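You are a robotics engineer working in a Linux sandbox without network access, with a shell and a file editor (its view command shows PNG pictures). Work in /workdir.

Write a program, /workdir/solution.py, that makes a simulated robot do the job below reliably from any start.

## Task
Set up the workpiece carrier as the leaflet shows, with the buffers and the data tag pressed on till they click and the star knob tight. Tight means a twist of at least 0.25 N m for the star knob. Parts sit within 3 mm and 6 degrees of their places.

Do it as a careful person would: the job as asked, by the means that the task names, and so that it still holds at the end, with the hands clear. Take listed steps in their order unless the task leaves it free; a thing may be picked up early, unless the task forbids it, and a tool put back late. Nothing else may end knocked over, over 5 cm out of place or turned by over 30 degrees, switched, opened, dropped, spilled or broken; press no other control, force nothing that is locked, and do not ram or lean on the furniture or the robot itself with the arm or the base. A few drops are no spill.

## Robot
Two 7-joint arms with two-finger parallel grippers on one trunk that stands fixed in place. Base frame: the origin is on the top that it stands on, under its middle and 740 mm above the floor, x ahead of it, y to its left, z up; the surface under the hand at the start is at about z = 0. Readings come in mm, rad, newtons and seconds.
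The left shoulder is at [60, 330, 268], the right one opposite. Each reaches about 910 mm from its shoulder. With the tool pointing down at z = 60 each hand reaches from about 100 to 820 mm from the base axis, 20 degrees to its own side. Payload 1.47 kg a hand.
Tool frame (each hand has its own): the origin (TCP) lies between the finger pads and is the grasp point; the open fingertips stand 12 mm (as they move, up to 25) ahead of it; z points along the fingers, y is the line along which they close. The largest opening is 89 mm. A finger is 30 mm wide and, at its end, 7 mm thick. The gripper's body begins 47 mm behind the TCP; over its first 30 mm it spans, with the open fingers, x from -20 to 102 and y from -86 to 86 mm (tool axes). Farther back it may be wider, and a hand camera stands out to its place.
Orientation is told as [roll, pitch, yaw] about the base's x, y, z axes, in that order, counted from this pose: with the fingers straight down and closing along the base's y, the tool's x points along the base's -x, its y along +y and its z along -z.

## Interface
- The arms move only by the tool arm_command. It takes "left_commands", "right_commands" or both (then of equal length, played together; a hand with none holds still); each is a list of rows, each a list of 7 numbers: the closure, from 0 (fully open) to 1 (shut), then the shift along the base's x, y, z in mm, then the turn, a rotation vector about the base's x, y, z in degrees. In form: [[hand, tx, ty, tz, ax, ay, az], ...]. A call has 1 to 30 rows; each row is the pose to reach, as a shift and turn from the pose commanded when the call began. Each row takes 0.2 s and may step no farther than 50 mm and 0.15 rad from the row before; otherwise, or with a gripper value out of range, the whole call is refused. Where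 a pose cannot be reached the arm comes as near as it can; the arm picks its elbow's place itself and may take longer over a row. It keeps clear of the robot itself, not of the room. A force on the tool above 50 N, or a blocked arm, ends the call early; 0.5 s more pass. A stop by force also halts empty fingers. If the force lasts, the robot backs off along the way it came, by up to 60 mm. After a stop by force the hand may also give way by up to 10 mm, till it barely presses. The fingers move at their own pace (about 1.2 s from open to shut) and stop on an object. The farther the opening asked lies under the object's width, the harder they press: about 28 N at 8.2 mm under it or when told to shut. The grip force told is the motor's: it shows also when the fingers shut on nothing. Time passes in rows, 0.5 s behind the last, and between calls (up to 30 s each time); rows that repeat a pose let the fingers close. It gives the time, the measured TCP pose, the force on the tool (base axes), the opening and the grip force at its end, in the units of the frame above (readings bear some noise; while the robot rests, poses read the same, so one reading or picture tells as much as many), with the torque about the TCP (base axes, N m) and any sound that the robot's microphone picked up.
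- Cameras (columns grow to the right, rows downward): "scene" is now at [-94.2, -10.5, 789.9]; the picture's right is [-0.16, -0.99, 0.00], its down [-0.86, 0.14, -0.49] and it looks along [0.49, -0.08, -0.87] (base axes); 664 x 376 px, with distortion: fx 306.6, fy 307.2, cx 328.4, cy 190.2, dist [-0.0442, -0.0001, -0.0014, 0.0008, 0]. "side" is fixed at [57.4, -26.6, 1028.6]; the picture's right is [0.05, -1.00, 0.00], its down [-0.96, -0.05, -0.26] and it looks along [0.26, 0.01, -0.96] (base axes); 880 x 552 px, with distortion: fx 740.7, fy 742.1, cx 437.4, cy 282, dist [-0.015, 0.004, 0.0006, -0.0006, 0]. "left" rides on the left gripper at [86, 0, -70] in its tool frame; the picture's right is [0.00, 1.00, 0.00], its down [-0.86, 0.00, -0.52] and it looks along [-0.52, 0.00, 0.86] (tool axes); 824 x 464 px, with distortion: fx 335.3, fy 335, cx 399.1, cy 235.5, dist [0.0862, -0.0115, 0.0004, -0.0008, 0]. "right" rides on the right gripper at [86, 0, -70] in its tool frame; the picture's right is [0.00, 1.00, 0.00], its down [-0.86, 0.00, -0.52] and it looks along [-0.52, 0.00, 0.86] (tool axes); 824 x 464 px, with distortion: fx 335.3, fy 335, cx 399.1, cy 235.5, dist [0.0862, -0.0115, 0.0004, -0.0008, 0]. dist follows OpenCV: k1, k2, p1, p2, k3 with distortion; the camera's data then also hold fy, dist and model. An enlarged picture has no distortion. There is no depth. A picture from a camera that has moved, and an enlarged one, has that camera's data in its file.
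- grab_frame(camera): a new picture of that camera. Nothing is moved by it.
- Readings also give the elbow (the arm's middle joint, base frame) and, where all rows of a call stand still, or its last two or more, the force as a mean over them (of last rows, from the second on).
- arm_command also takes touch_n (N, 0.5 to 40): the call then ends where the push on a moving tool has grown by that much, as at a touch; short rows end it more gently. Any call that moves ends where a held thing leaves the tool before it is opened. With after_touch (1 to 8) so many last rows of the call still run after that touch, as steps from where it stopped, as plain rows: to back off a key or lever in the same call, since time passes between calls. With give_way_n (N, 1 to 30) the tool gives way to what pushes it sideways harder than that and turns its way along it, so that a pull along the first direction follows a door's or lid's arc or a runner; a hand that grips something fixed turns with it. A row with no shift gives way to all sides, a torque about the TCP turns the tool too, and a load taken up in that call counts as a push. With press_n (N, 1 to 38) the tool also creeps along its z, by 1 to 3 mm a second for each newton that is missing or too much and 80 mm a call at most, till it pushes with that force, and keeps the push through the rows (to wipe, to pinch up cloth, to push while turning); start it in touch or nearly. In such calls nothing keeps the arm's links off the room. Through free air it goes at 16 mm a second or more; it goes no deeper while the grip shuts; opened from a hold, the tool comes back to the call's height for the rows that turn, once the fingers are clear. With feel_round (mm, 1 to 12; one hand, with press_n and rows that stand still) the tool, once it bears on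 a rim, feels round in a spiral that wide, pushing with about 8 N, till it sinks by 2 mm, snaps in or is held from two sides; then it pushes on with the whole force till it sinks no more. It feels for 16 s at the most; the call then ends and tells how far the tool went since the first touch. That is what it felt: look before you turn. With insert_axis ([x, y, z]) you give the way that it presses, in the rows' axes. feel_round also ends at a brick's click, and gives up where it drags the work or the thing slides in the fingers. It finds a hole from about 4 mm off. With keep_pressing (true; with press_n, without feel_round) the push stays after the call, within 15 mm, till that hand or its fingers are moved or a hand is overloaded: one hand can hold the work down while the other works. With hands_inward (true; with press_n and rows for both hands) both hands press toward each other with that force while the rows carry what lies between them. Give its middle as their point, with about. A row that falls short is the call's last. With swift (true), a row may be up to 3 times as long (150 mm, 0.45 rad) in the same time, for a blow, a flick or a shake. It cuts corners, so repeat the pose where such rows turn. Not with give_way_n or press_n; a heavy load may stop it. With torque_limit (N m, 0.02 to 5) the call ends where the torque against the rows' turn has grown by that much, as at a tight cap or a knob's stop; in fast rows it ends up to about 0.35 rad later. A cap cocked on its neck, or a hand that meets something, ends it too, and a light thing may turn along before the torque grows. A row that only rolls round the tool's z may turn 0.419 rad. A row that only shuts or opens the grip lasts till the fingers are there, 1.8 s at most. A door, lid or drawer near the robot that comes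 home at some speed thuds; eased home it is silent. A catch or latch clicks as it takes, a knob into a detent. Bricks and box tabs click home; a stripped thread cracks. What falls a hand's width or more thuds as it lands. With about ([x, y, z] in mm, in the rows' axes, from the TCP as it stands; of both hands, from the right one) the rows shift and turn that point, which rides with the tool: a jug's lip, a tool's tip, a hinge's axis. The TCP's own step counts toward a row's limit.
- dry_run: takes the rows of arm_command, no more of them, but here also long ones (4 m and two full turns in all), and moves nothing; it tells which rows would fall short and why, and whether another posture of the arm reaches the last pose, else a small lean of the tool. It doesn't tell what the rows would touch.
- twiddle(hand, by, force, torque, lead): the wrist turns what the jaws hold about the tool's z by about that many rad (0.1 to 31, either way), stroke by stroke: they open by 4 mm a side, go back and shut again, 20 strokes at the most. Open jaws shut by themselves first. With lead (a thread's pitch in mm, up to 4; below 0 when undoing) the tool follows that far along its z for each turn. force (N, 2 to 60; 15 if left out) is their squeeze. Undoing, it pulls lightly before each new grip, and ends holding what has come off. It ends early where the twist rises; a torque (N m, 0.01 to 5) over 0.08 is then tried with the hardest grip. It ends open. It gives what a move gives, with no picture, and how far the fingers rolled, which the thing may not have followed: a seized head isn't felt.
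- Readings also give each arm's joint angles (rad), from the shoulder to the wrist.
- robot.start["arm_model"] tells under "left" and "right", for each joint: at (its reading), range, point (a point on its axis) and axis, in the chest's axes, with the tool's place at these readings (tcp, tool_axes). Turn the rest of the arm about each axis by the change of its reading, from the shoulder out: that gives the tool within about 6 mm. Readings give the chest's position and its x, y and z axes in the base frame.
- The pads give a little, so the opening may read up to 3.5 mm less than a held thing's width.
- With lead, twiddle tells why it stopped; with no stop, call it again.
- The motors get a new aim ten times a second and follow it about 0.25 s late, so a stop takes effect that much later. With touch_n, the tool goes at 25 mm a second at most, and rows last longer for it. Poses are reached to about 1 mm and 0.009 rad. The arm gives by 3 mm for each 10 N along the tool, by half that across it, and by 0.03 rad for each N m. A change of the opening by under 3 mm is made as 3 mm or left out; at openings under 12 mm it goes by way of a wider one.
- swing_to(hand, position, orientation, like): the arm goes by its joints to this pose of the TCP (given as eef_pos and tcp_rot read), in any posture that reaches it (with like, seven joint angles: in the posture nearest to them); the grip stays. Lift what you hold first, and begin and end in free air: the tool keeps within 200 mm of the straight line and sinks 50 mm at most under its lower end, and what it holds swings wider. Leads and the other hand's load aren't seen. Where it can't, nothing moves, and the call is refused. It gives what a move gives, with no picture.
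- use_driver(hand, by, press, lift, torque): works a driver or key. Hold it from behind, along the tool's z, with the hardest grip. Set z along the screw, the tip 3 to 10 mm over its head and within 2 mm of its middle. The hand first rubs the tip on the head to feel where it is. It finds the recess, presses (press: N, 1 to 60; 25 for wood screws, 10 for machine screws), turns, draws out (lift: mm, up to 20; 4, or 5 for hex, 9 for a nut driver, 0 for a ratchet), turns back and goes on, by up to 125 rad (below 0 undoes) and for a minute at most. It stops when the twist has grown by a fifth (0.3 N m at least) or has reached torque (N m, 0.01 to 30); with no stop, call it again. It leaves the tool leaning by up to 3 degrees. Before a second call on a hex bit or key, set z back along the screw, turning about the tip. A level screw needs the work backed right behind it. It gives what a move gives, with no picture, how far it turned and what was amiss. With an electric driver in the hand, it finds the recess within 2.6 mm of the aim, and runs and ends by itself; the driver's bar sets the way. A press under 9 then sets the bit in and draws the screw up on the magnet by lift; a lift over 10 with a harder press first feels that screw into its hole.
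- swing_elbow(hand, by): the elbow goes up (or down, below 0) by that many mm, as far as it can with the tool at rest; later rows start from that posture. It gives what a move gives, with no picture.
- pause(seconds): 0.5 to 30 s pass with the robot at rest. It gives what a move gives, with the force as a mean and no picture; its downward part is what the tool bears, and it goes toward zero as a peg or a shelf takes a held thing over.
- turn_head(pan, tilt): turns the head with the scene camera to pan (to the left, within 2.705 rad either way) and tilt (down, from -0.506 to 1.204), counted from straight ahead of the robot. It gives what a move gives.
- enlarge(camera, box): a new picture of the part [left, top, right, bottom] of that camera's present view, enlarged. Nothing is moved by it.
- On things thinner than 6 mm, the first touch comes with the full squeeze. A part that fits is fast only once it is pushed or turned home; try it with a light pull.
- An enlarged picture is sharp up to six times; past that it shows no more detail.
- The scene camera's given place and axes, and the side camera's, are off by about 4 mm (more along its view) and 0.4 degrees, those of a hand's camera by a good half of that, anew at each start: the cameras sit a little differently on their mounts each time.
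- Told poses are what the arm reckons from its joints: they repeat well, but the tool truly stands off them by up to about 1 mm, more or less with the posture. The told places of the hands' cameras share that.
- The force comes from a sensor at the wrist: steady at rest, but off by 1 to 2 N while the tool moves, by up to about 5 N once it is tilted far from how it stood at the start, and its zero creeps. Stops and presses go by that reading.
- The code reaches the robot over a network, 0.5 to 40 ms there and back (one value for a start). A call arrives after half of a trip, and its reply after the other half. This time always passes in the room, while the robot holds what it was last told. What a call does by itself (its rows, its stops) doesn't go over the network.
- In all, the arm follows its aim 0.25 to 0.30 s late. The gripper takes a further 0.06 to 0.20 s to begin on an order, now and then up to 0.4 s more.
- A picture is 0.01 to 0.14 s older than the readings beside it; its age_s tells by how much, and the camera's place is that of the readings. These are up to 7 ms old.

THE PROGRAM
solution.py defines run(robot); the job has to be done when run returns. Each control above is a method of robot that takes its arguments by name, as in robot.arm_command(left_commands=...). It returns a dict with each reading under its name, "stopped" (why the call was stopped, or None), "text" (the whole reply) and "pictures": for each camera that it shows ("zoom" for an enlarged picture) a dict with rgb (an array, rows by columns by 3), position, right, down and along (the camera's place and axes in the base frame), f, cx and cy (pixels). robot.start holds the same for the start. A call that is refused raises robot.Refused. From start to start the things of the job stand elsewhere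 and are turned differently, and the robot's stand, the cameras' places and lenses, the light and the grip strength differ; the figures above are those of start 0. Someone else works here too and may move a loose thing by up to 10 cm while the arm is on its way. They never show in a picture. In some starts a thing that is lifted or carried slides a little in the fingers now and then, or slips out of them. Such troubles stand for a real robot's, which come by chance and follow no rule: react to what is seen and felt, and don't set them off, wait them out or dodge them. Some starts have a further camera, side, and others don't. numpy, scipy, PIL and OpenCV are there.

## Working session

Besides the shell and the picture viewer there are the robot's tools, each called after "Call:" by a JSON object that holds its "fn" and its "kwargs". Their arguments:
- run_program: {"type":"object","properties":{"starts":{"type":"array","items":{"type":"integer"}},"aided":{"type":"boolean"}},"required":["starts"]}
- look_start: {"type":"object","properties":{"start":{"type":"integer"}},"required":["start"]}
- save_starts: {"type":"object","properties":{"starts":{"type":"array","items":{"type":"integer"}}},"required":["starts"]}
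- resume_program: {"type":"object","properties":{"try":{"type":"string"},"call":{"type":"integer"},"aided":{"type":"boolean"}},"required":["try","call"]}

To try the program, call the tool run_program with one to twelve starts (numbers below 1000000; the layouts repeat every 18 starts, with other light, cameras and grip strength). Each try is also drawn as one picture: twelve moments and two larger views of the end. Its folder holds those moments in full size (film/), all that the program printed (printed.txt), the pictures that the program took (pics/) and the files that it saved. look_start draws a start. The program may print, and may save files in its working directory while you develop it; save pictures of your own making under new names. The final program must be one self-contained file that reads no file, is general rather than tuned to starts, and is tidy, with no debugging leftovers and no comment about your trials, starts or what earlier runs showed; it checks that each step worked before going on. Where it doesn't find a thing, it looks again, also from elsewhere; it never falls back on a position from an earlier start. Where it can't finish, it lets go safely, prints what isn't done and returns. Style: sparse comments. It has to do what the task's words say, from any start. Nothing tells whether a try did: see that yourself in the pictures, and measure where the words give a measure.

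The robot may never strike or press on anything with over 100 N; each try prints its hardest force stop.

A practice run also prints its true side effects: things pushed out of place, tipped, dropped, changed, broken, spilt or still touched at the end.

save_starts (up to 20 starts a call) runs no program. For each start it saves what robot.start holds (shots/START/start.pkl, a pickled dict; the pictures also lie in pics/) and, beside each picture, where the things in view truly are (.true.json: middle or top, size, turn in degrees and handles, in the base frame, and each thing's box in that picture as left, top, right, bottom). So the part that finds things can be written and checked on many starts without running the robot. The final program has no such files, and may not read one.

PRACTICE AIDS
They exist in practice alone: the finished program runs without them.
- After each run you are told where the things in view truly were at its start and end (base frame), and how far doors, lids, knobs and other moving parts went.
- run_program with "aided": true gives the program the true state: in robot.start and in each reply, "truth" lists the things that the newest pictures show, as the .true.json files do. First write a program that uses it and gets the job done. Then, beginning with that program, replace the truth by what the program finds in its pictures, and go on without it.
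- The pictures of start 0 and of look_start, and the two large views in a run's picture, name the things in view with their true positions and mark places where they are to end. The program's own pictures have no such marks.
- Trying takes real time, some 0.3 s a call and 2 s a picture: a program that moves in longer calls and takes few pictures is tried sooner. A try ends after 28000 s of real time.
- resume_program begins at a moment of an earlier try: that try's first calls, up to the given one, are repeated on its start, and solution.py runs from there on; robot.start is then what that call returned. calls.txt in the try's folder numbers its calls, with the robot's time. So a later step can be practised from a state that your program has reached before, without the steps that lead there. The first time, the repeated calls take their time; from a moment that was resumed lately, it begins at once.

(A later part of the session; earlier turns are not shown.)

View /workdir/v/a.png

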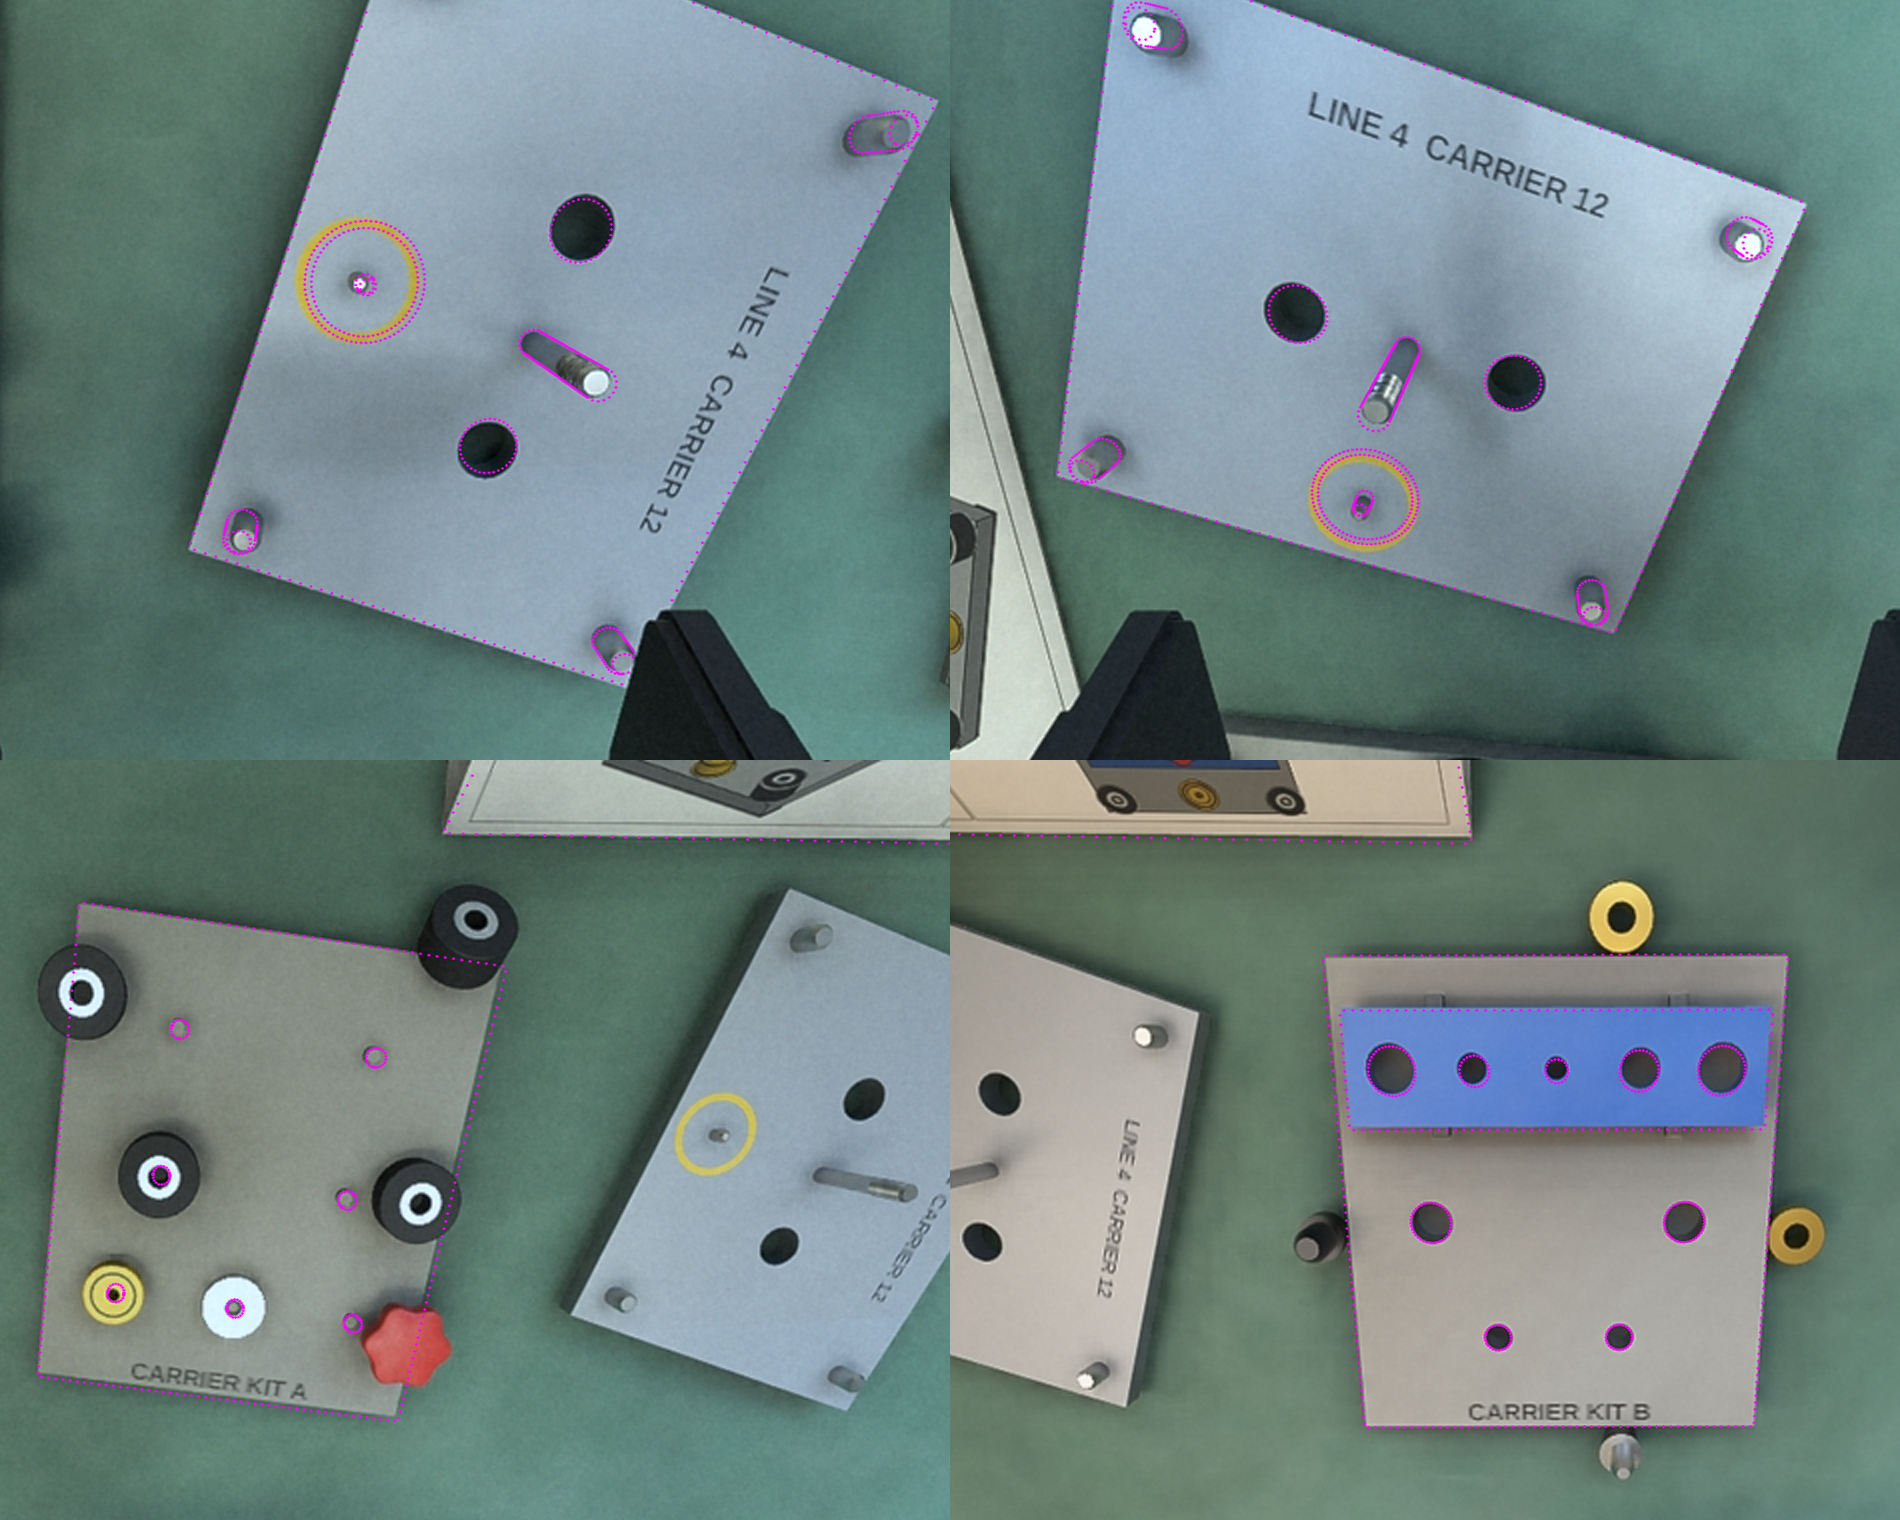

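```bash
cd /workdir && ls && cat build.sh && wc -l src/* && cat src/a_geometry.py src/b_things.py
```

```text
build.sh
dev.py
lib.py
mont.py
pics
runs
shots
solution.py
src
start0
t1.py
v
#!/bin/bash
# build.sh lib -> lib.py (no run); build.sh FILE.. -> solution.py with the extra files appended
cd /workdir
cat src/[a-h]_*.py > lib.py
if [ "$1" != lib ]; then cat lib.py "$@" > solution.py; python3 -c "import solution"; fi
  119 src/a_geometry.py
   91 src/b_things.py
  241 src/c_motion.py
  282 src/d_vision.py
   60 src/exp1.py
   58 src/exp2.py
   34 src/exp3.py
   40 src/exphead.py
   29 src/kin0.py
   77 src/x_collect.py
 1031 total
"""Sets up the workpiece carrier: buffers, tag, bushes, pins, nest plate, washer, star knob.

Lengths are in mm. A pose is a 4 x 4 matrix. A thing's frame has its origin in the middle of
its foot and its z along the way that is up once it is fitted.
"""
import functools
import itertools
import warnings

import cv2
import numpy as np
from scipy import ndimage
from scipy.optimize import least_squares
from scipy.spatial.transform import Rotation


# ---------------------------------------------------------------- geometry

UP = np.array([0.0, 0.0, 1.0])
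DOWN = np.diag([-1.0, 1.0, -1.0])


def unit(v):
    v = np.asarray(v, float)
    return v / (np.linalg.norm(v, axis=-1, keepdims=True) + 1e-12)


def norm(v):
    return np.linalg.norm(v, axis=-1)


def wrap(angle):
    return (angle + np.pi) % (2 * np.pi) - np.pi


def angle_between(a, b):
    return np.degrees(np.arccos(np.clip(unit(a) @ unit(b), -1, 1)))


def rot(v):
    return cv2.Rodrigues(np.asarray(v, float))[0]


def rotvec(R):
    return Rotation.from_matrix(R).as_rotvec()


def turn_z(degrees):
    return rot([0, 0, np.radians(degrees)])


def turn_y(degrees):
    return rot([0, np.radians(degrees), 0])


def turn_onto(a, b):
    """The shortest rotation that takes direction a to direction b."""
    axis = np.cross(unit(a), unit(b))
    if norm(axis) < 1e-9:
        axis = np.cross(a, [0.6, 0.64, 0.48])
    return rot(unit(axis) * np.radians(angle_between(a, b)))


def pose(p=(0, 0, 0), R=np.eye(3)):
    T = np.eye(4)
    T[:3, :3], T[:3, 3] = R, p
    return T


def inverse(T):
    return pose(-T[:3, :3].T @ T[:3, 3], T[:3, :3].T)


def apply(T, points):
    return np.asarray(points, float) @ T[:3, :3].T + T[:3, 3]


def shifted(T, by):
    return pose(T[:3, 3] + by, T[:3, :3])


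def heading(T):
    return np.degrees(np.arctan2(T[1, 0], T[0, 0]))


def tool(yaw, lean=0.0):
    """Fingers down, the wrist leaning toward the bearing yaw, the camera on the upper side."""
    return turn_z(yaw) @ turn_y(lean) @ DOWN


def circle(count):
    t = (np.arange(count) + 0.5) * 2 * np.pi / count
    return np.c_[np.cos(t), np.sin(t), np.zeros(count)]


def box(centre, size):
    return pose(centre), np.array(size, float) / 2, False


def cylinder(x, y, radius, low, high):
    return pose([x, y, (low + high) / 2]), np.array([radius, radius, (high - low) / 2]), True


def distance(points, solid):
    """Signed distance from points to a box or a cylinder."""
    T, half, is_round = solid
    q = np.abs((points - T[:3, 3]) @ T[:3, :3])
    a, b, c = q[..., 0] - half[0], q[..., 1] - half[1], q[..., 2] - half[2]
    if is_round:
        a, b = np.hypot(q[..., 0], q[..., 1]) - half[0], -1e3
    outside = np.maximum(a, 0) ** 2 + np.maximum(b, 0) ** 2 + np.maximum(c, 0) ** 2
    return np.sqrt(outside) + np.minimum(np.maximum(np.maximum(a, b), c), 0)


def box_surface(low, high, spacing):
    axes = [np.linspace(a, b, int(np.ceil((b - a) / spacing)) + 1) for a, b in zip(low, high)]
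    grid = np.stack(np.meshgrid(*axes), -1).reshape(-1, 3)
    return grid[(np.isclose(grid, low) | np.isclose(grid, high)).any(1)]


# ---------------------------------------------------------------- the kit

# Outlines of the round things as (radius, height), from the foot up.
PROFILES = {
    'buffer': [(18.5, 0), (19, 0.5), (19, 19.5), (18.5, 20)],
    'tag': [(14, 0), (15, 1), (15, 12), (14, 13)],
    'bush': [(7.3, 0), (8.8, 2.5), (8.8, 13), (14, 13), (14, 23)],
    'thin pin': [(4.3, 0), (5.8, 3), (5.8, 18), (11, 18), (11, 30), (5.8, 30), (5.8, 47.5), (2.9, 54)],
    'thick pin': [(4.3, 0), (5.8, 3), (5.8, 18), (11, 18), (11, 30), (7.8, 30), (7.8, 47.5), (4.9, 54)],
    'washer': [(15.5, 0), (16, 0.5), (16, 7.5), (15.5, 8)],
    'knob': [(9, 0), (9, 14), (18, 14), (18.7, 15), (18.7, 24), (17, 27), (14, 28)],
    'corner stud': [(5, 0), (5, 13), (3.7, 15)],
    'tag peg': [(2.7, 0), (2.7, 8), (2, 9)],
    'screw': [(4, 0), (4, 60), (3.2, 61)],
    'peg': [(4, 0), (4, 5), (3, 6)],
}
# Radii of the circles that show on the under side and on the top.
FACE_CIRCLES = {
    'buffer': ([6, 9.5], [5.2, 9.5]), 'tag': ([5], [3, 9.8, 11.2]), 'bush': ([6], [6.2]),
    'washer': ([4.3], [4.3]), 'knob': ([5.5], []),
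}
STAR_LOBE = 0.095
KIT = {'buffer': 4, 'tag': 1, 'bush': 2, 'thin pin': 1, 'thick pin': 1, 'nest': 1, 'washer': 1, 'knob': 1}
PLATE_TOP = 16.0
STUDS = [(86, 66), (-86, 66), (-86, -66), (86, -66)]
TAG_PEG = (0, -55)
BUSH_HOLES = [(-35, 0), (35, 0)]

# Flat things: size, circles on the top as (x, y, radius), and what stands on the top.
PLATES = {
    'carrier': ((200, 160, PLATE_TOP), [(*at, 9) for at in BUSH_HOLES] + [(*TAG_PEG, 16), (*TAG_PEG, 18)],
                [('corner stud', at) for at in STUDS] + [('tag peg', TAG_PEG), ('screw', (0, 0))]),
    'board A': ((190, 220, 12), [],
                [('peg', (x, y)) for x in (-45, 45) for y in (0, 65)] + [('peg', (x, -60)) for x in (-60, 0, 60)]),
    'board B': ((200, 220, 23), [(-60, -5, 9.5), (60, -5, 9.5), (-30, -62, 6.5), (30, -62, 6.5)], []),
    'nest': ((180, 48, 16), [(-70, 0, 10), (-35, 0, 6.3), (0, 0, 4.8), (35, 0, 8.3), (70, 0, 10)], []),
}
LEAFLET = pose((0, 48, 132.5), rot([np.radians(-20), 0, 0])), np.array([210, 1, 141.0]), False


def profile_solids(kind, x=0, y=0, z=0):
    profile = PROFILES[kind]
    return [cylinder(x, y, max(r0, r1) * (1 + STAR_LOBE * (kind == 'knob' and r1 > 12)), z + z0, z + z1)
            for (r0, z0), (r1, z1) in zip(profile, profile[1:]) if z1 > z0]


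@functools.lru_cache(None)
def own_solids(kind):
    if kind == 'leaflet':
        return [LEAFLET, (pose((0, 192, 0), turn_z(180)) @ LEAFLET[0], *LEAFLET[1:])]
    if kind in PROFILES:
        return profile_solids(kind)
    size, _, posts = PLATES[kind]
    solids = [box((0, 0, size[2] / 2), size)]
    solids += [cylinder(*at, PROFILES[post][0][0], 0, size[2] + height(post)) for post, at in posts]
    if kind == 'board B':
        solids += [box((x, 65, 15), (8, 64, 30)) for x in (-50, 50)]
    return solids


def height(kind):
    if kind == 'leaflet':
        return 265
    return PROFILES[kind][-1][1] if kind in PROFILES else PLATES[kind][0][2]


ROBOT_SOLIDS = [cylinder(0, 0, 62, 0, 130), cylinder(-20, 0, 40, 0, 800)] + [
    cylinder(60, y, *shape) for y in (-330, 330) for shape in ((64, 0, 12), (50, 0, 190), (75, 190, 330))]


class Thing:
    def __init__(self, kind, T, score=0.0):
        self.kind, self.T, self.score = kind, T, score
        self.fitted = False

    @property
    def axis(self):
        return self.T[:3, 2]

    @property
    def centre(self):
        return apply(self.T, [0, 0, height(self.kind) / 2])

    @property
    def tilt(self):
        return angle_between(self.axis, UP)

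    def solids(self):
        return [(self.T @ T, half, is_round) for T, half, is_round in own_solids(self.kind)]
```

```bash
cd /workdir && cat src/c_motion.py
```

```text
# ---------------------------------------------------------------- arms

OPEN = 88.9
LENS = np.array([86.0, 0.0, -70.0])


class Trouble(Exception):
    """A step did not work; the job may still go on after a fresh look."""


def fingertip(gap):
    """How far the fingertips stand ahead of the TCP."""
    return np.sqrt(55 ** 2 - (35.5 - (OPEN - gap) / 2) ** 2) - 29.7


@functools.lru_cache(None)
def gripper_cloud(gap):
    """Points on the gripper in the tool frame, and the extra room that each of them needs."""
    tip, inner = fingertip(gap), gap / 2
    pieces = []
    for out, back, front, width, spacing, room in ((7.5, 20, 0, 15.5, 4, 0), (11, 38, 20, 16, 6, 0.5),
                                                   (22, 52, 38, 16, 8, 1.5), (42, 100, 52, 16, 12, 3)):
        piece = box_surface((-width, inner, tip - back), (width, inner + out, tip - front), spacing)
        pieces += [(piece, room), (piece * [1, -1, 1], room)]
    pieces += [(box_surface((-38, -52, -150), (38, 52, -75), 15), 5),
               (box_surface((66, -16, -115), (103, 16, -48), 10), 4),
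               (box_surface((-48, -48, -290), (48, 48, -150), 24), 10)]
    return (np.vstack([p for p, _ in pieces]),
            np.concatenate([np.full(len(p), room) for p, room in pieces]))


@functools.lru_cache(None)
def part_cloud(kind):
    if kind == 'nest':
        return box_surface((-90, -24, 0), (90, 24, 16), 8)
    return np.vstack([circle(24) * r + UP * z for r, z in PROFILES[kind]])


def cloud_clearance(points, room, solids):
    least = (points[:, 2] - room).min()
    middle, reach = (points.max(0) + points.min(0)) / 2, (points.max(0) - points.min(0)) / 2
    for solid in solids:
        T, half, _ = solid
        if (np.abs(T[:3, 3] - middle) - reach - np.abs(T[:3, :3]) @ half).max() < least + 10:
            least = min(least, (distance(points, solid) - room).min())
    return least


def clearance(T, gap, solids):
    """The least distance from the gripper at pose T to the table and the solids."""
    points, room = gripper_cloud(round(gap))
    return cloud_clearance(apply(T, points), room, solids)


def swing_and_spin(R):
    swing = turn_onto(-UP, R[:, 2])
    return rotvec(swing), np.radians(heading(swing.T @ R @ DOWN))


class Chain:
    """Kinematics of one arm."""

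    def __init__(self, model, chest):
        self.zero, self.range = np.array(model['at']), np.array(model['range'])
        self.points, self.axes = np.array(model['point']) + chest, unit(model['axis'])
        self.tool = pose(np.array(model['tcp']) + chest,
                         Rotation.from_matrix(np.array(model['tool_axes']).T).as_matrix())

    def forward(self, q):
        R, t, points, axes = np.eye(3), np.zeros(3), [], []
        for point, axis, angle in zip(self.points, self.axes, q - self.zero):
            points.append(R @ point + t)
            axes.append(R @ axis)
            R = R @ rot(axis * angle)
            t = points[-1] - R @ point
        return pose(t, R) @ self.tool, np.array(points), np.array(axes)

    def bearing(self, T):
        wrist = T[:3, 3] - 200 * T[:3, 2] - self.points[0]
        return np.arctan2(wrist[1], wrist[0])

    def solve(self, T):
        """Joint angles that reach T with the elbow up, or None."""
        sense, bearing = self.axes[0, 2], self.bearing(T)
        roll = wrap(swing_and_spin(T[:3, :3])[1] - np.pi - bearing)
        q = np.array([sense * bearing, -0.1, 0, 2.4, 0, 0.9, -sense * roll])
        weight = np.array([1, 1, 0.3, 1, 1, 1, 1])
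        for _ in range(40):
            now, points, axes = self.forward(q)
            error = np.r_[(T[:3, 3] - now[:3, 3]) / 300, rotvec(T[:3, :3] @ now[:3, :3].T)]
            if np.abs(error).max() < 1e-3:
                q[6] = wrap(q[6])
                inside = (q > self.range[:, 0] + 0.03) & (q < self.range[:, 1] - 0.03)
                return q if inside[:6].all() else None
            J = np.vstack([np.cross(axes, now[:3, 3] - points).T / 300, axes.T]) * weight
            step = weight * (J.T @ np.linalg.solve(J @ J.T + 1e-3 * np.eye(6), error))
            q += step * min(1, 0.4 / np.abs(step).max())
        return None


class Hand:
    def __init__(self, cell, name):
        self.cell, self.name = cell, name
        self.side = 1 if name == 'left' else -1
        start = cell.robot.start
        self.chain = Chain(start['arm_model'][name], np.array(start['chest position']))
        self.opening = OPEN
        self.held = None
        self.grip = None
        self.mount = np.eye(4)

    def reading(self, what):
        return np.array(self.cell.reply[f'{self.name}_{what}'], float)

    @property
    def T(self):
        R = Rotation.from_euler('xyz', self.reading('tcp_rot')).as_matrix()
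        return pose(self.reading('eef_pos'), R @ DOWN)

    @property
    def gap(self):
        return float(self.reading('finger_gap'))

    def rows(self, poses):
        now, rows, last = self.T, [], np.zeros(3)
        for T in poses:
            v = rotvec(T[:3, :3] @ now[:3, :3].T)
            last = min((v, v - 2 * np.pi * unit(v)), key=lambda option: norm(option - last))
            rows.append([1 - self.opening / OPEN, *map(float, T[:3, 3] - now[:3, 3]), *map(float, np.degrees(last))])
        return rows

    def command(self, rows, **options):
        reply = self.cell.call('arm_command', **{self.name + '_commands': rows}, **options)
        return reply['stopped']

    def line(self, start, end, spin=None, step=40.0):
        """Poses along a straight line; spin is the turn about the tool's axis, the short way if None."""
        (swing0, spin0), (swing1, spin1) = swing_and_spin(start[:3, :3]), swing_and_spin(end[:3, :3])
        spin = wrap(spin1 - spin0) if spin is None else spin
        shift = end[:3, 3] - start[:3, 3]
        count = int(max(norm(shift) / step, (norm(swing1 - swing0) + abs(spin)) / 0.135)) + 1
        return [pose(start[:3, 3] + t * shift,
                     rot(swing0 + t * (swing1 - swing0)) @ rot(UP * (spin0 + t * spin)) @ DOWN)
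                for t in np.arange(1, count + 1) / count]

    def follow(self, poses):
        for first in range(0, len(poses), 21):
            stopped = self.command(self.rows(poses[first:first + 21]))
            if stopped:
                raise Trouble(f'{self.name} hand {stopped}')
        if norm(self.T[:3, 3] - poses[-1][:3, 3]) > 4 or norm(rotvec(self.T[:3, :3].T @ poses[-1][:3, :3])) > 0.04:
            raise Trouble(f'the {self.name} hand fell short')

    def move(self, T, step=40.0):
        self.follow(self.line(self.T, T, step=step))

    def set_opening(self, opening):
        self.opening = float(np.clip(opening, 0, OPEN))
        self.command(self.rows([self.T]))

    def in_reach(self, poses):
        picked = poses[::-1][::int(np.ceil(len(poses) / 30))][::-1]
        try:
            reply = self.cell.robot.dry_run(**{self.name + '_commands': self.rows(picked)})
        except self.cell.robot.Refused:
            return False
        return 'fall short' not in reply['text']

    def effort(self, T):
        """How awkward it is to get to T; infinite where it is out of reach."""
        q = self.chain.solve(T)
        if q is None:
            return np.inf
        strain = max(abs(q[6]) - 2.6, 0) * 6 + max(q[3] - 2.95, 0) * 10 + max(0.9 - q[3], 0) * 3
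        return strain + 0.3 * abs(q[6] - self.reading('joint angles')[6]) + norm(T[:3, 3] - self.T[:3, 3]) / 500

    def spin_to(self, T):
        """The turn about the tool's axis that leads to T without passing the last joint's stop."""
        q = self.chain.solve(T)
        spins = []
        for where, joint in ((self.T, self.reading('joint angles')[6]), (T, 0 if q is None else q[6])):
            guess = np.pi + self.chain.bearing(where) + self.side * joint
            spins.append(guess + wrap(swing_and_spin(where[:3, :3])[1] - guess))
        return spins[1] - spins[0]

    def room(self, T, solids):
        least = clearance(T, max(self.gap, self.opening), solids)
        if self.held:
            least = min(least, cloud_clearance(apply(T @ self.grip, part_cloud(self.held.kind)), 0, solids))
        return least

    def route(self, goal, then=()):
        """A free path to the goal from which the poses in then can be reached too, or None."""
        start, solids = self.T, self.cell.solids()
        needed = min(12, self.room(start, solids) - 2, self.room(goal, solids) - 2)
        spins = [self.spin_to(goal)]
        if abs(spins[0]) > np.pi + 0.5:
            spins.append(wrap(spins[0]))
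        tries = 0
        for level, inward in ((0, 0), (130, 0), (130, 0.5), (200, 0), (200, 0.5), (320, 0.5), (320, 1)):
            over = [pose([*(T[:2, 3] + inward * (np.array([320, 120 * self.side]) - T[:2, 3])),
                          max(T[2, 3], level)], T[:3, :3]) for T in (start, goal)]
            for spin in spins:
                legs = ((start, over[0], None), (over[0], over[1], spin), (over[1], goal, None))
                legs = [leg for leg in legs if leg[0] is over[0] or not np.allclose(leg[0], leg[1])]
                if any(self.room(T, solids) < needed for leg in legs for T in self.line(*leg, step=15)):
                    continue
                path = [T for leg in legs for T in self.line(*leg)]
                onward = [T for a, b in zip([goal, *then], then) for T in self.line(a, b)]
                if self.in_reach(path + onward):
                    return path
                tries += 1
                if tries > 3:
                    return None
        return None

    def go(self, goal, then=()):
        path = self.route(goal, then)
        if path:
            self.follow(path)
        return bool(path)

    def swing(self, T):
        """Goes by the joints to a pose high above the table, into the elbow-up posture."""
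        if self.T[2, 3] < 320:
            self.move(shifted(self.T, UP * (340 - self.T[2, 3])))
        with warnings.catch_warnings():
            warnings.simplefilter('ignore')
            angles = Rotation.from_matrix(T[:3, :3] @ DOWN).as_euler('xyz')
        try:
            self.cell.call('swing_to', hand=self.name, position=T[:3, 3].tolist(), orientation=angles.tolist(),
                           like=self.chain.solve(T).tolist())
        except self.cell.robot.Refused as refusal:
            raise Trouble(f'the {self.name} arm cannot swing: {refusal}')

    def park(self):
        goal = pose([300, 470 * self.side, 340], tool(180 + 30 * self.side))
        if norm(self.T[:3, 3] - goal[:3, 3]) > 10 and not self.go(goal):
            self.swing(goal)
```

```bash
cd /workdir && cat src/d_vision.py
```

```text
# ---------------------------------------------------------------- outlines and pictures

def ring(kind, radius, z, angles):
    if kind == 'knob' and radius > 12:
        radius = radius * (1 + STAR_LOBE * np.cos(6 * angles))
    return np.stack([radius * np.cos(angles), radius * np.sin(angles), np.full(len(angles), z)], 1)


def round_outline(kind, eye, step):
    """Pieces (points, tangents, weight, name) of the edges that a round thing shows to the eye."""
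    profile = PROFILES[kind]
    count = 72
    angles = np.arange(count) * 2 * np.pi / count
    rings = [ring(kind, r, z, angles) for r, z in profile]
    tangents = [unit(np.roll(P, -1, 0) - np.roll(P, 1, 0)) for P in rings]
    normals = [-UP] + [unit(np.cross(t0 + t1, b - a))
                       for a, b, t0, t1 in zip(rings, rings[1:], tangents, tangents[1:])] + [UP]
    pieces = []
    for i, P in enumerate(rings):
        below, above = (((eye - P) * n).sum(1) > 0 for n in normals[i:i + 2])
        crease = np.mean((normals[i] * normals[i + 1]).sum(-1)) < 0.6
        weight = np.where(below != above, 1.0, 0.5 * crease * below)
        weight[np.arange(count) % max(1, round(count * step / (2 * np.pi * profile[i][0]))) > 0] = 0
        pieces.append((P, tangents[i], weight, ('ring', i)))
    for i, (a, b) in enumerate(zip(rings, rings[1:])):
        rise = profile[i + 1][1] - profile[i][1]
        if rise < 1.5:
            continue
        facing = ((eye - a) * normals[i + 1]).sum(1)
        along = ((np.arange(int(rise / step) + 1) + 0.5) / (int(rise / step) + 1))[:, None]
        for j in np.nonzero(facing * np.roll(facing, -1) < 0)[0]:
            k = (j + 1) % count
            share = facing[j] / (facing[j] - facing[k])
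            low, high = a[j] + share * (a[k] - a[j]), b[j] + share * (b[k] - b[j])
            pieces.append((low + along * (high - low), unit(high - low), 1.0, ('limb', i)))
    for side, (radii, z) in enumerate(zip(FACE_CIRCLES.get(kind, ()), (0, height(kind)))):
        if unit(eye - UP * z)[2] * (2 * side - 1) > 0.2:
            pieces += [circle_piece((0, 0, z), r, step, ('face', side, k)) for k, r in enumerate(radii)]
    points, tangents, weights, names = join(pieces)
    probes = points[:, None] + unit(eye - points)[:, None] * (0.6 * 1.35 ** np.arange(16))[:, None]
    radii, levels = np.array(profile, float).T
    limit = np.interp(probes[..., 2], levels + 1e-6 * np.arange(len(levels)), radii, left=0, right=0)
    if kind == 'knob':
        limit *= 1 + STAR_LOBE * (limit > 12) * np.cos(6 * np.arctan2(probes[..., 1], probes[..., 0]))
    seen = (np.hypot(probes[..., 0], probes[..., 1]) > limit - 0.15).all(1)
    return points[seen], tangents[seen], weights[seen], names[seen]


def circle_piece(centre, radius, step, name):
    rim = circle(max(8, int(2 * np.pi * radius / step)))
    return rim * radius + centre, np.cross(UP, rim), 1.0, name


def line_piece(a, b, step, weight, name):
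    a, b = np.array(a, float), np.array(b, float)
    count = int(norm(b - a) / step) + 1
    return a + (b - a) * ((np.arange(count) + 0.5) / count)[:, None], unit(b - a), weight, name


def join(pieces):
    points = np.vstack([p[0] for p in pieces])
    tangents = np.vstack([np.broadcast_to(p[1], p[0].shape) for p in pieces])
    weights = np.concatenate([np.broadcast_to(p[2], len(p[0])) for p in pieces])
    names = np.concatenate([np.full(len(p[0]), str(p[3])) for p in pieces])
    return points[weights > 0], tangents[weights > 0], weights[weights > 0], names[weights > 0]


def flat_outline(kind, eye, step):
    if kind == 'leaflet':
        corners = [(-210, 96, 265), (-210, 0, 0.5), (210, 0, 0.5), (210, 96, 265)]
        return join([line_piece(a, b, 4 * step, 1.0, ('side', k)) for k, (a, b) in enumerate(zip(corners, corners[1:]))])
    (length, width, top), circles, posts = PLATES[kind]
    corners = np.array([(1, 1, 0), (-1, 1, 0), (-1, -1, 0), (1, -1, 0)]) * [length / 2, width / 2, 0]
    pieces = [circle_piece((x, y, top), r, step, ('circle', k)) for k, (x, y, r) in enumerate(circles)]
    for k, (a, b) in enumerate(zip(corners, np.roll(corners, -1, 0))):
        facing = unit(eye - a) @ unit(a + b)
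        pieces.append(line_piece(a + UP * top, b + UP * top, 2.5 * step, 0.5 if facing > 0 else 1.0, ('side', k)))
        if kind == 'nest' and facing > 0.1:
            pieces.append(line_piece(a, b, 2.5 * step, 1.0, ('foot', k)))
    for k, (post, at) in enumerate(posts):
        foot = np.array([*at, top])
        points, tangents, weights, names = round_outline(post, eye - foot, step)
        pieces += [(points[names == n] + foot, tangents[names == n], weights[names == n], ('post', k, n)) for n in set(names)]
    points, tangents, weights, names = join(pieces)
    seen = ~hidden(points, eye, own_solids(kind)[1:], -1.5)
    return points[seen], tangents[seen], weights[seen], names[seen]


def hidden(points, eye, solids, grow):
    """Which points lie behind one of the solids."""
    result = np.zeros(len(points), bool)
    for T, half, is_round in solids:
        half = np.maximum(half + grow, 0.1)
        start = (eye - T[:3, 3]) @ T[:3, :3]
        ray = (points - eye) @ T[:3, :3] + 1e-9
        near, far = np.sort([(-half - start) / ray, (half - start) / ray], 0)
        near, far = near.max(1), far.min(1)
        if is_round:
            a, b = (ray[:, :2] ** 2).sum(1), ray[:, :2] @ start[:2]
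            root = np.sqrt(np.maximum(b * b - a * (start[:2] @ start[:2] - half[0] ** 2), 0))
            near, far = np.maximum(near, (-b - root) / a), np.minimum(far, (-b + root) / a)
        result |= (near < far) & (near < 1) & (far > 0)
    return result


def finger_solids(T, gap):
    solids = []
    for side, (out, back, front) in itertools.product((-1, 1), ((8, 20, 0), (11, 38, 20), (22, 52, 38), (42, 100, 52))):
        centre = (0, side * (gap + out) / 2, fingertip(gap) - (back + front) / 2)
        solids.append((T @ pose(centre), np.array([32, out, back - front]) / 2, False))
    return solids


def sample(image, pixels):
    grid = np.asarray(pixels, np.float32)
    values = cv2.remap(image, grid.reshape(len(grid), -1, 2), None, cv2.INTER_LINEAR, borderMode=cv2.BORDER_REPLICATE)
    return values.reshape(grid.shape[:-1] + image.shape[2:])


class View:
    """An enlarged picture of a hand's camera."""

    def __init__(self, picture, hand, T, gap):
        self.hand, self.tool, self.fingers = hand, T, finger_solids(T, gap)
        axes = np.array([picture['right'], picture['down'], picture['along']]).T
        self.told = pose(picture['position'], Rotation.from_matrix(axes).as_matrix())
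        self.f, self.middle = picture['f'], np.array([picture['cx'], picture['cy']])
        self.rgb = picture['rgb'].astype(np.float32)
        self.size = np.array(self.rgb.shape[1::-1])
        self.slack = np.eye(4)
        self.blurred = {}

    @property
    def T(self):
        return self.told @ self.hand.mount @ self.slack

    @property
    def eye(self):
        return self.T[:3, 3]

    def smooth(self, sigma):
        if sigma not in self.blurred:
            self.blurred[sigma] = cv2.GaussianBlur(self.rgb, (0, 0), sigma)
        return self.blurred[sigma]

    def project(self, points):
        local = apply(inverse(self.T), points)
        return local[..., :2] / np.maximum(local[..., 2:], 1) * self.f + self.middle

    def scale(self, point):
        """Pixels for each mm."""
        return self.f / max(apply(inverse(self.T), point)[2], 1)

    def sees(self, points, solids=()):
        pixels = self.project(points)
        inside = ((pixels > 3) & (pixels < self.size - 4)).all(1)
        return inside & ~hidden(points, self.eye, self.fingers, 0.7) & ~hidden(points, self.eye, solids, -0.5)


def measure(view, thing, reach, solids=()):
    """Looks for the picture's edges within reach (mm) of the thing's outline.

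    Gives the outline's points, the directions in which a move of them shows, how far off the
    edges lie along these, the points' weights and the edges' strengths.
    """
    eye = apply(inverse(thing.T), view.eye)
    scale = view.scale(thing.centre)
    step = max(1.5, 2.5 / scale)
    points, tangents, weights, names = (round_outline if thing.kind in PROFILES else flat_outline)(thing.kind, eye, step)
    points, tangents = apply(thing.T, points), tangents @ thing.T[:3, :3].T
    seen = view.sees(points, solids) & (norm(np.cross(tangents, unit(points - view.eye))) > 0.25)
    points, tangents, weights, names = points[seen], tangents[seen], weights[seen], names[seen]
    if len(points) < 6:
        return None
    pixels = view.project(points)
    along = unit(view.project(points + 0.1 * tangents) - pixels)
    across = along[:, ::-1] * [1, -1]
    normals = unit(np.cross(tangents, points - view.eye))
    gain = ((view.project(points + 0.1 * normals) - pixels) * across).sum(1) / 0.1
    pitch = 2.0 ** np.clip(np.round(np.log2(reach * scale / 7)), 0, 2)
    half = max(2, int(np.ceil(reach * scale / pitch)))
    offsets = np.arange(-half - 2, half + 3) * pitch
    grid = pixels[:, None] + across[:, None] * offsets[:, None]
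    image = view.smooth(0.8 * pitch)
    colours = sum(sample(image, grid + along[:, None] * k * pitch) for k in (-1.5, 0, 1.5)) / 3
    change = (colours[:, 2:] - colours[:, :-2]) / (colours.mean((1, 2)) + 30)[:, None, None]
    grey = change.mean(2, keepdims=True)
    slope = np.sqrt(grey[..., 0] ** 2 + 2 * ((change - grey) ** 2).sum(2))
    before, at, after = slope[:, :-2], slope[:, 1:-1], slope[:, 2:]
    strength = np.where((at >= before) & (at > after), at ** 2 / (at ** 2 + 0.06 ** 2), 0)
    place = offsets[2:-2] + pitch * np.clip(0.5 * (before - after) / np.minimum(before - 2 * at + after, -1e-6), -0.5, 0.5)
    best = np.argmax((strength + 0.3 * np.minimum(at, 1) * (strength > 0)) * np.exp(-0.5 * (place / (0.8 * half * pitch)) ** 2), 1)
    rows = np.arange(len(points))
    return points, normals, place[rows, best] / gain, weights, strength[rows, best], names


def twist_rows(points, normals, T):
    """How a small shift and turn in the axes of T moves the points along their normals."""
    local, direction = apply(inverse(T), points), normals @ T[:3, :3]
    return np.c_[direction, np.cross(local, direction)]


def nudged(T, twist):
    return T @ pose(twist[:3], rot(twist[3:]))


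def solve_robustly(A, offsets, weights, tolerance, stiffness, pull=0):
    x = np.zeros(A.shape[1])
    for width in (3, 2, 1.5, 1, 1):
        w = weights / (1 + ((offsets - A @ x) / (width * tolerance)) ** 2) ** 2
        x = np.linalg.solve(A.T @ (A * w[:, None]) + np.diag(stiffness), A.T @ (w * offsets) + stiffness * pull)
    return x


FREE = (10, 10, 10, 0.3, 0.3, 0.3)
FLAT = (10, 10, 1e-4, 1e-6, 1e-6, 0.3)
UPRIGHT = (10, 10, 10, 1e-6, 1e-6, 0.3)


def refine(thing, views, reaches, freedom=FREE, solids=()):
    """Fits the thing's pose to the edges. freedom: how far it may be off, along and about its own axes."""
    middle = pose(UP * height(thing.kind) / 2 * (thing.kind in PROFILES))
    stiffness, moved = 1 / np.array(freedom) ** 2, np.zeros(6)
    for reach in reaches:
        rows = []
        for view in views:
            found = measure(view, thing, reach, solids)
            if found:
                points, normals, offsets, weights, strengths = found[:5]
                tolerance = max(0.3 * reach, 0.6 / view.scale(thing.centre))
                rows.append(np.c_[twist_rows(points, normals, thing.T @ middle) / tolerance,
                                  offsets / tolerance, weights * strengths])
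        if not rows:
            break
        rows = np.vstack(rows)
        twist = solve_robustly(rows[:, :6], rows[:, 6], rows[:, 7], 1, stiffness, -moved)
        thing.T = nudged(thing.T @ middle, twist) @ inverse(middle)
        moved += twist
    return thing


def edge_support(thing, views, solids=()):
    """The share of the outline that the pictures bear out, and the outline's visible length in points."""
    hits = total = 0.0
    for view in views:
        tolerance = max(0.45, 0.9 / view.scale(thing.centre))
        found = measure(view, thing, 2 * tolerance, solids)
        if found:
            offsets, weights, strengths = found[2:5]
            hits += (weights * strengths * np.exp(-0.5 * (offsets / tolerance) ** 2)).sum()
            total += weights.sum()
    return hits / (total + 5), total


def calibrate(views, plates, reaches):
    """Fits the flat things and the mounts of the cameras together; each view may be a little off."""
    hands = list({view.hand: 0 for view in views})
    spread = np.concatenate([FLAT] * len(plates) + [(2, 2, 2, 0.005, 0.005, 0.005)] * len(hands)
                            + [(0.4, 0.4, 0.4, 0.001, 0.001, 0.001)] * len(views))
    for reach in reaches:
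        blocks = []
        for (i, plate), (k, view) in itertools.product(enumerate(plates), enumerate(views)):
            found = measure(view, plate, reach)
            if found:
                points, normals, offsets, weights, strengths = found[:5]
                block = np.zeros((len(points), len(spread) // 6, 6))
                block[:, i] = twist_rows(points, normals, plate.T)
                block[:, len(plates) + hands.index(view.hand)] = block[:, k - len(views)] = -twist_rows(points, normals, view.T)
                tolerance = max(0.3 * reach, 0.6 / view.scale(plate.centre))
                blocks.append(np.c_[block.reshape(len(points), -1) / tolerance, offsets / tolerance, 0.2 * weights * strengths])
        rows = np.vstack(blocks)
        so_far = [np.r_[T[:3, 3], rotvec(T[:3, :3])] for T in [h.mount for h in hands] + [v.slack for v in views]]
        twists = iter(solve_robustly(rows[:, :-2], rows[:, -2], rows[:, -1], 1, 1 / spread ** 2,
                                     -np.r_[np.zeros(6 * len(plates)), np.ravel(so_far)]).reshape(-1, 6))
        for plate in plates:
            plate.T = nudged(plate.T, next(twists))
        for hand in hands:
            hand.mount = nudged(hand.mount, next(twists))
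        for view in views:
            view.slack = nudged(view.slack, next(twists))
```

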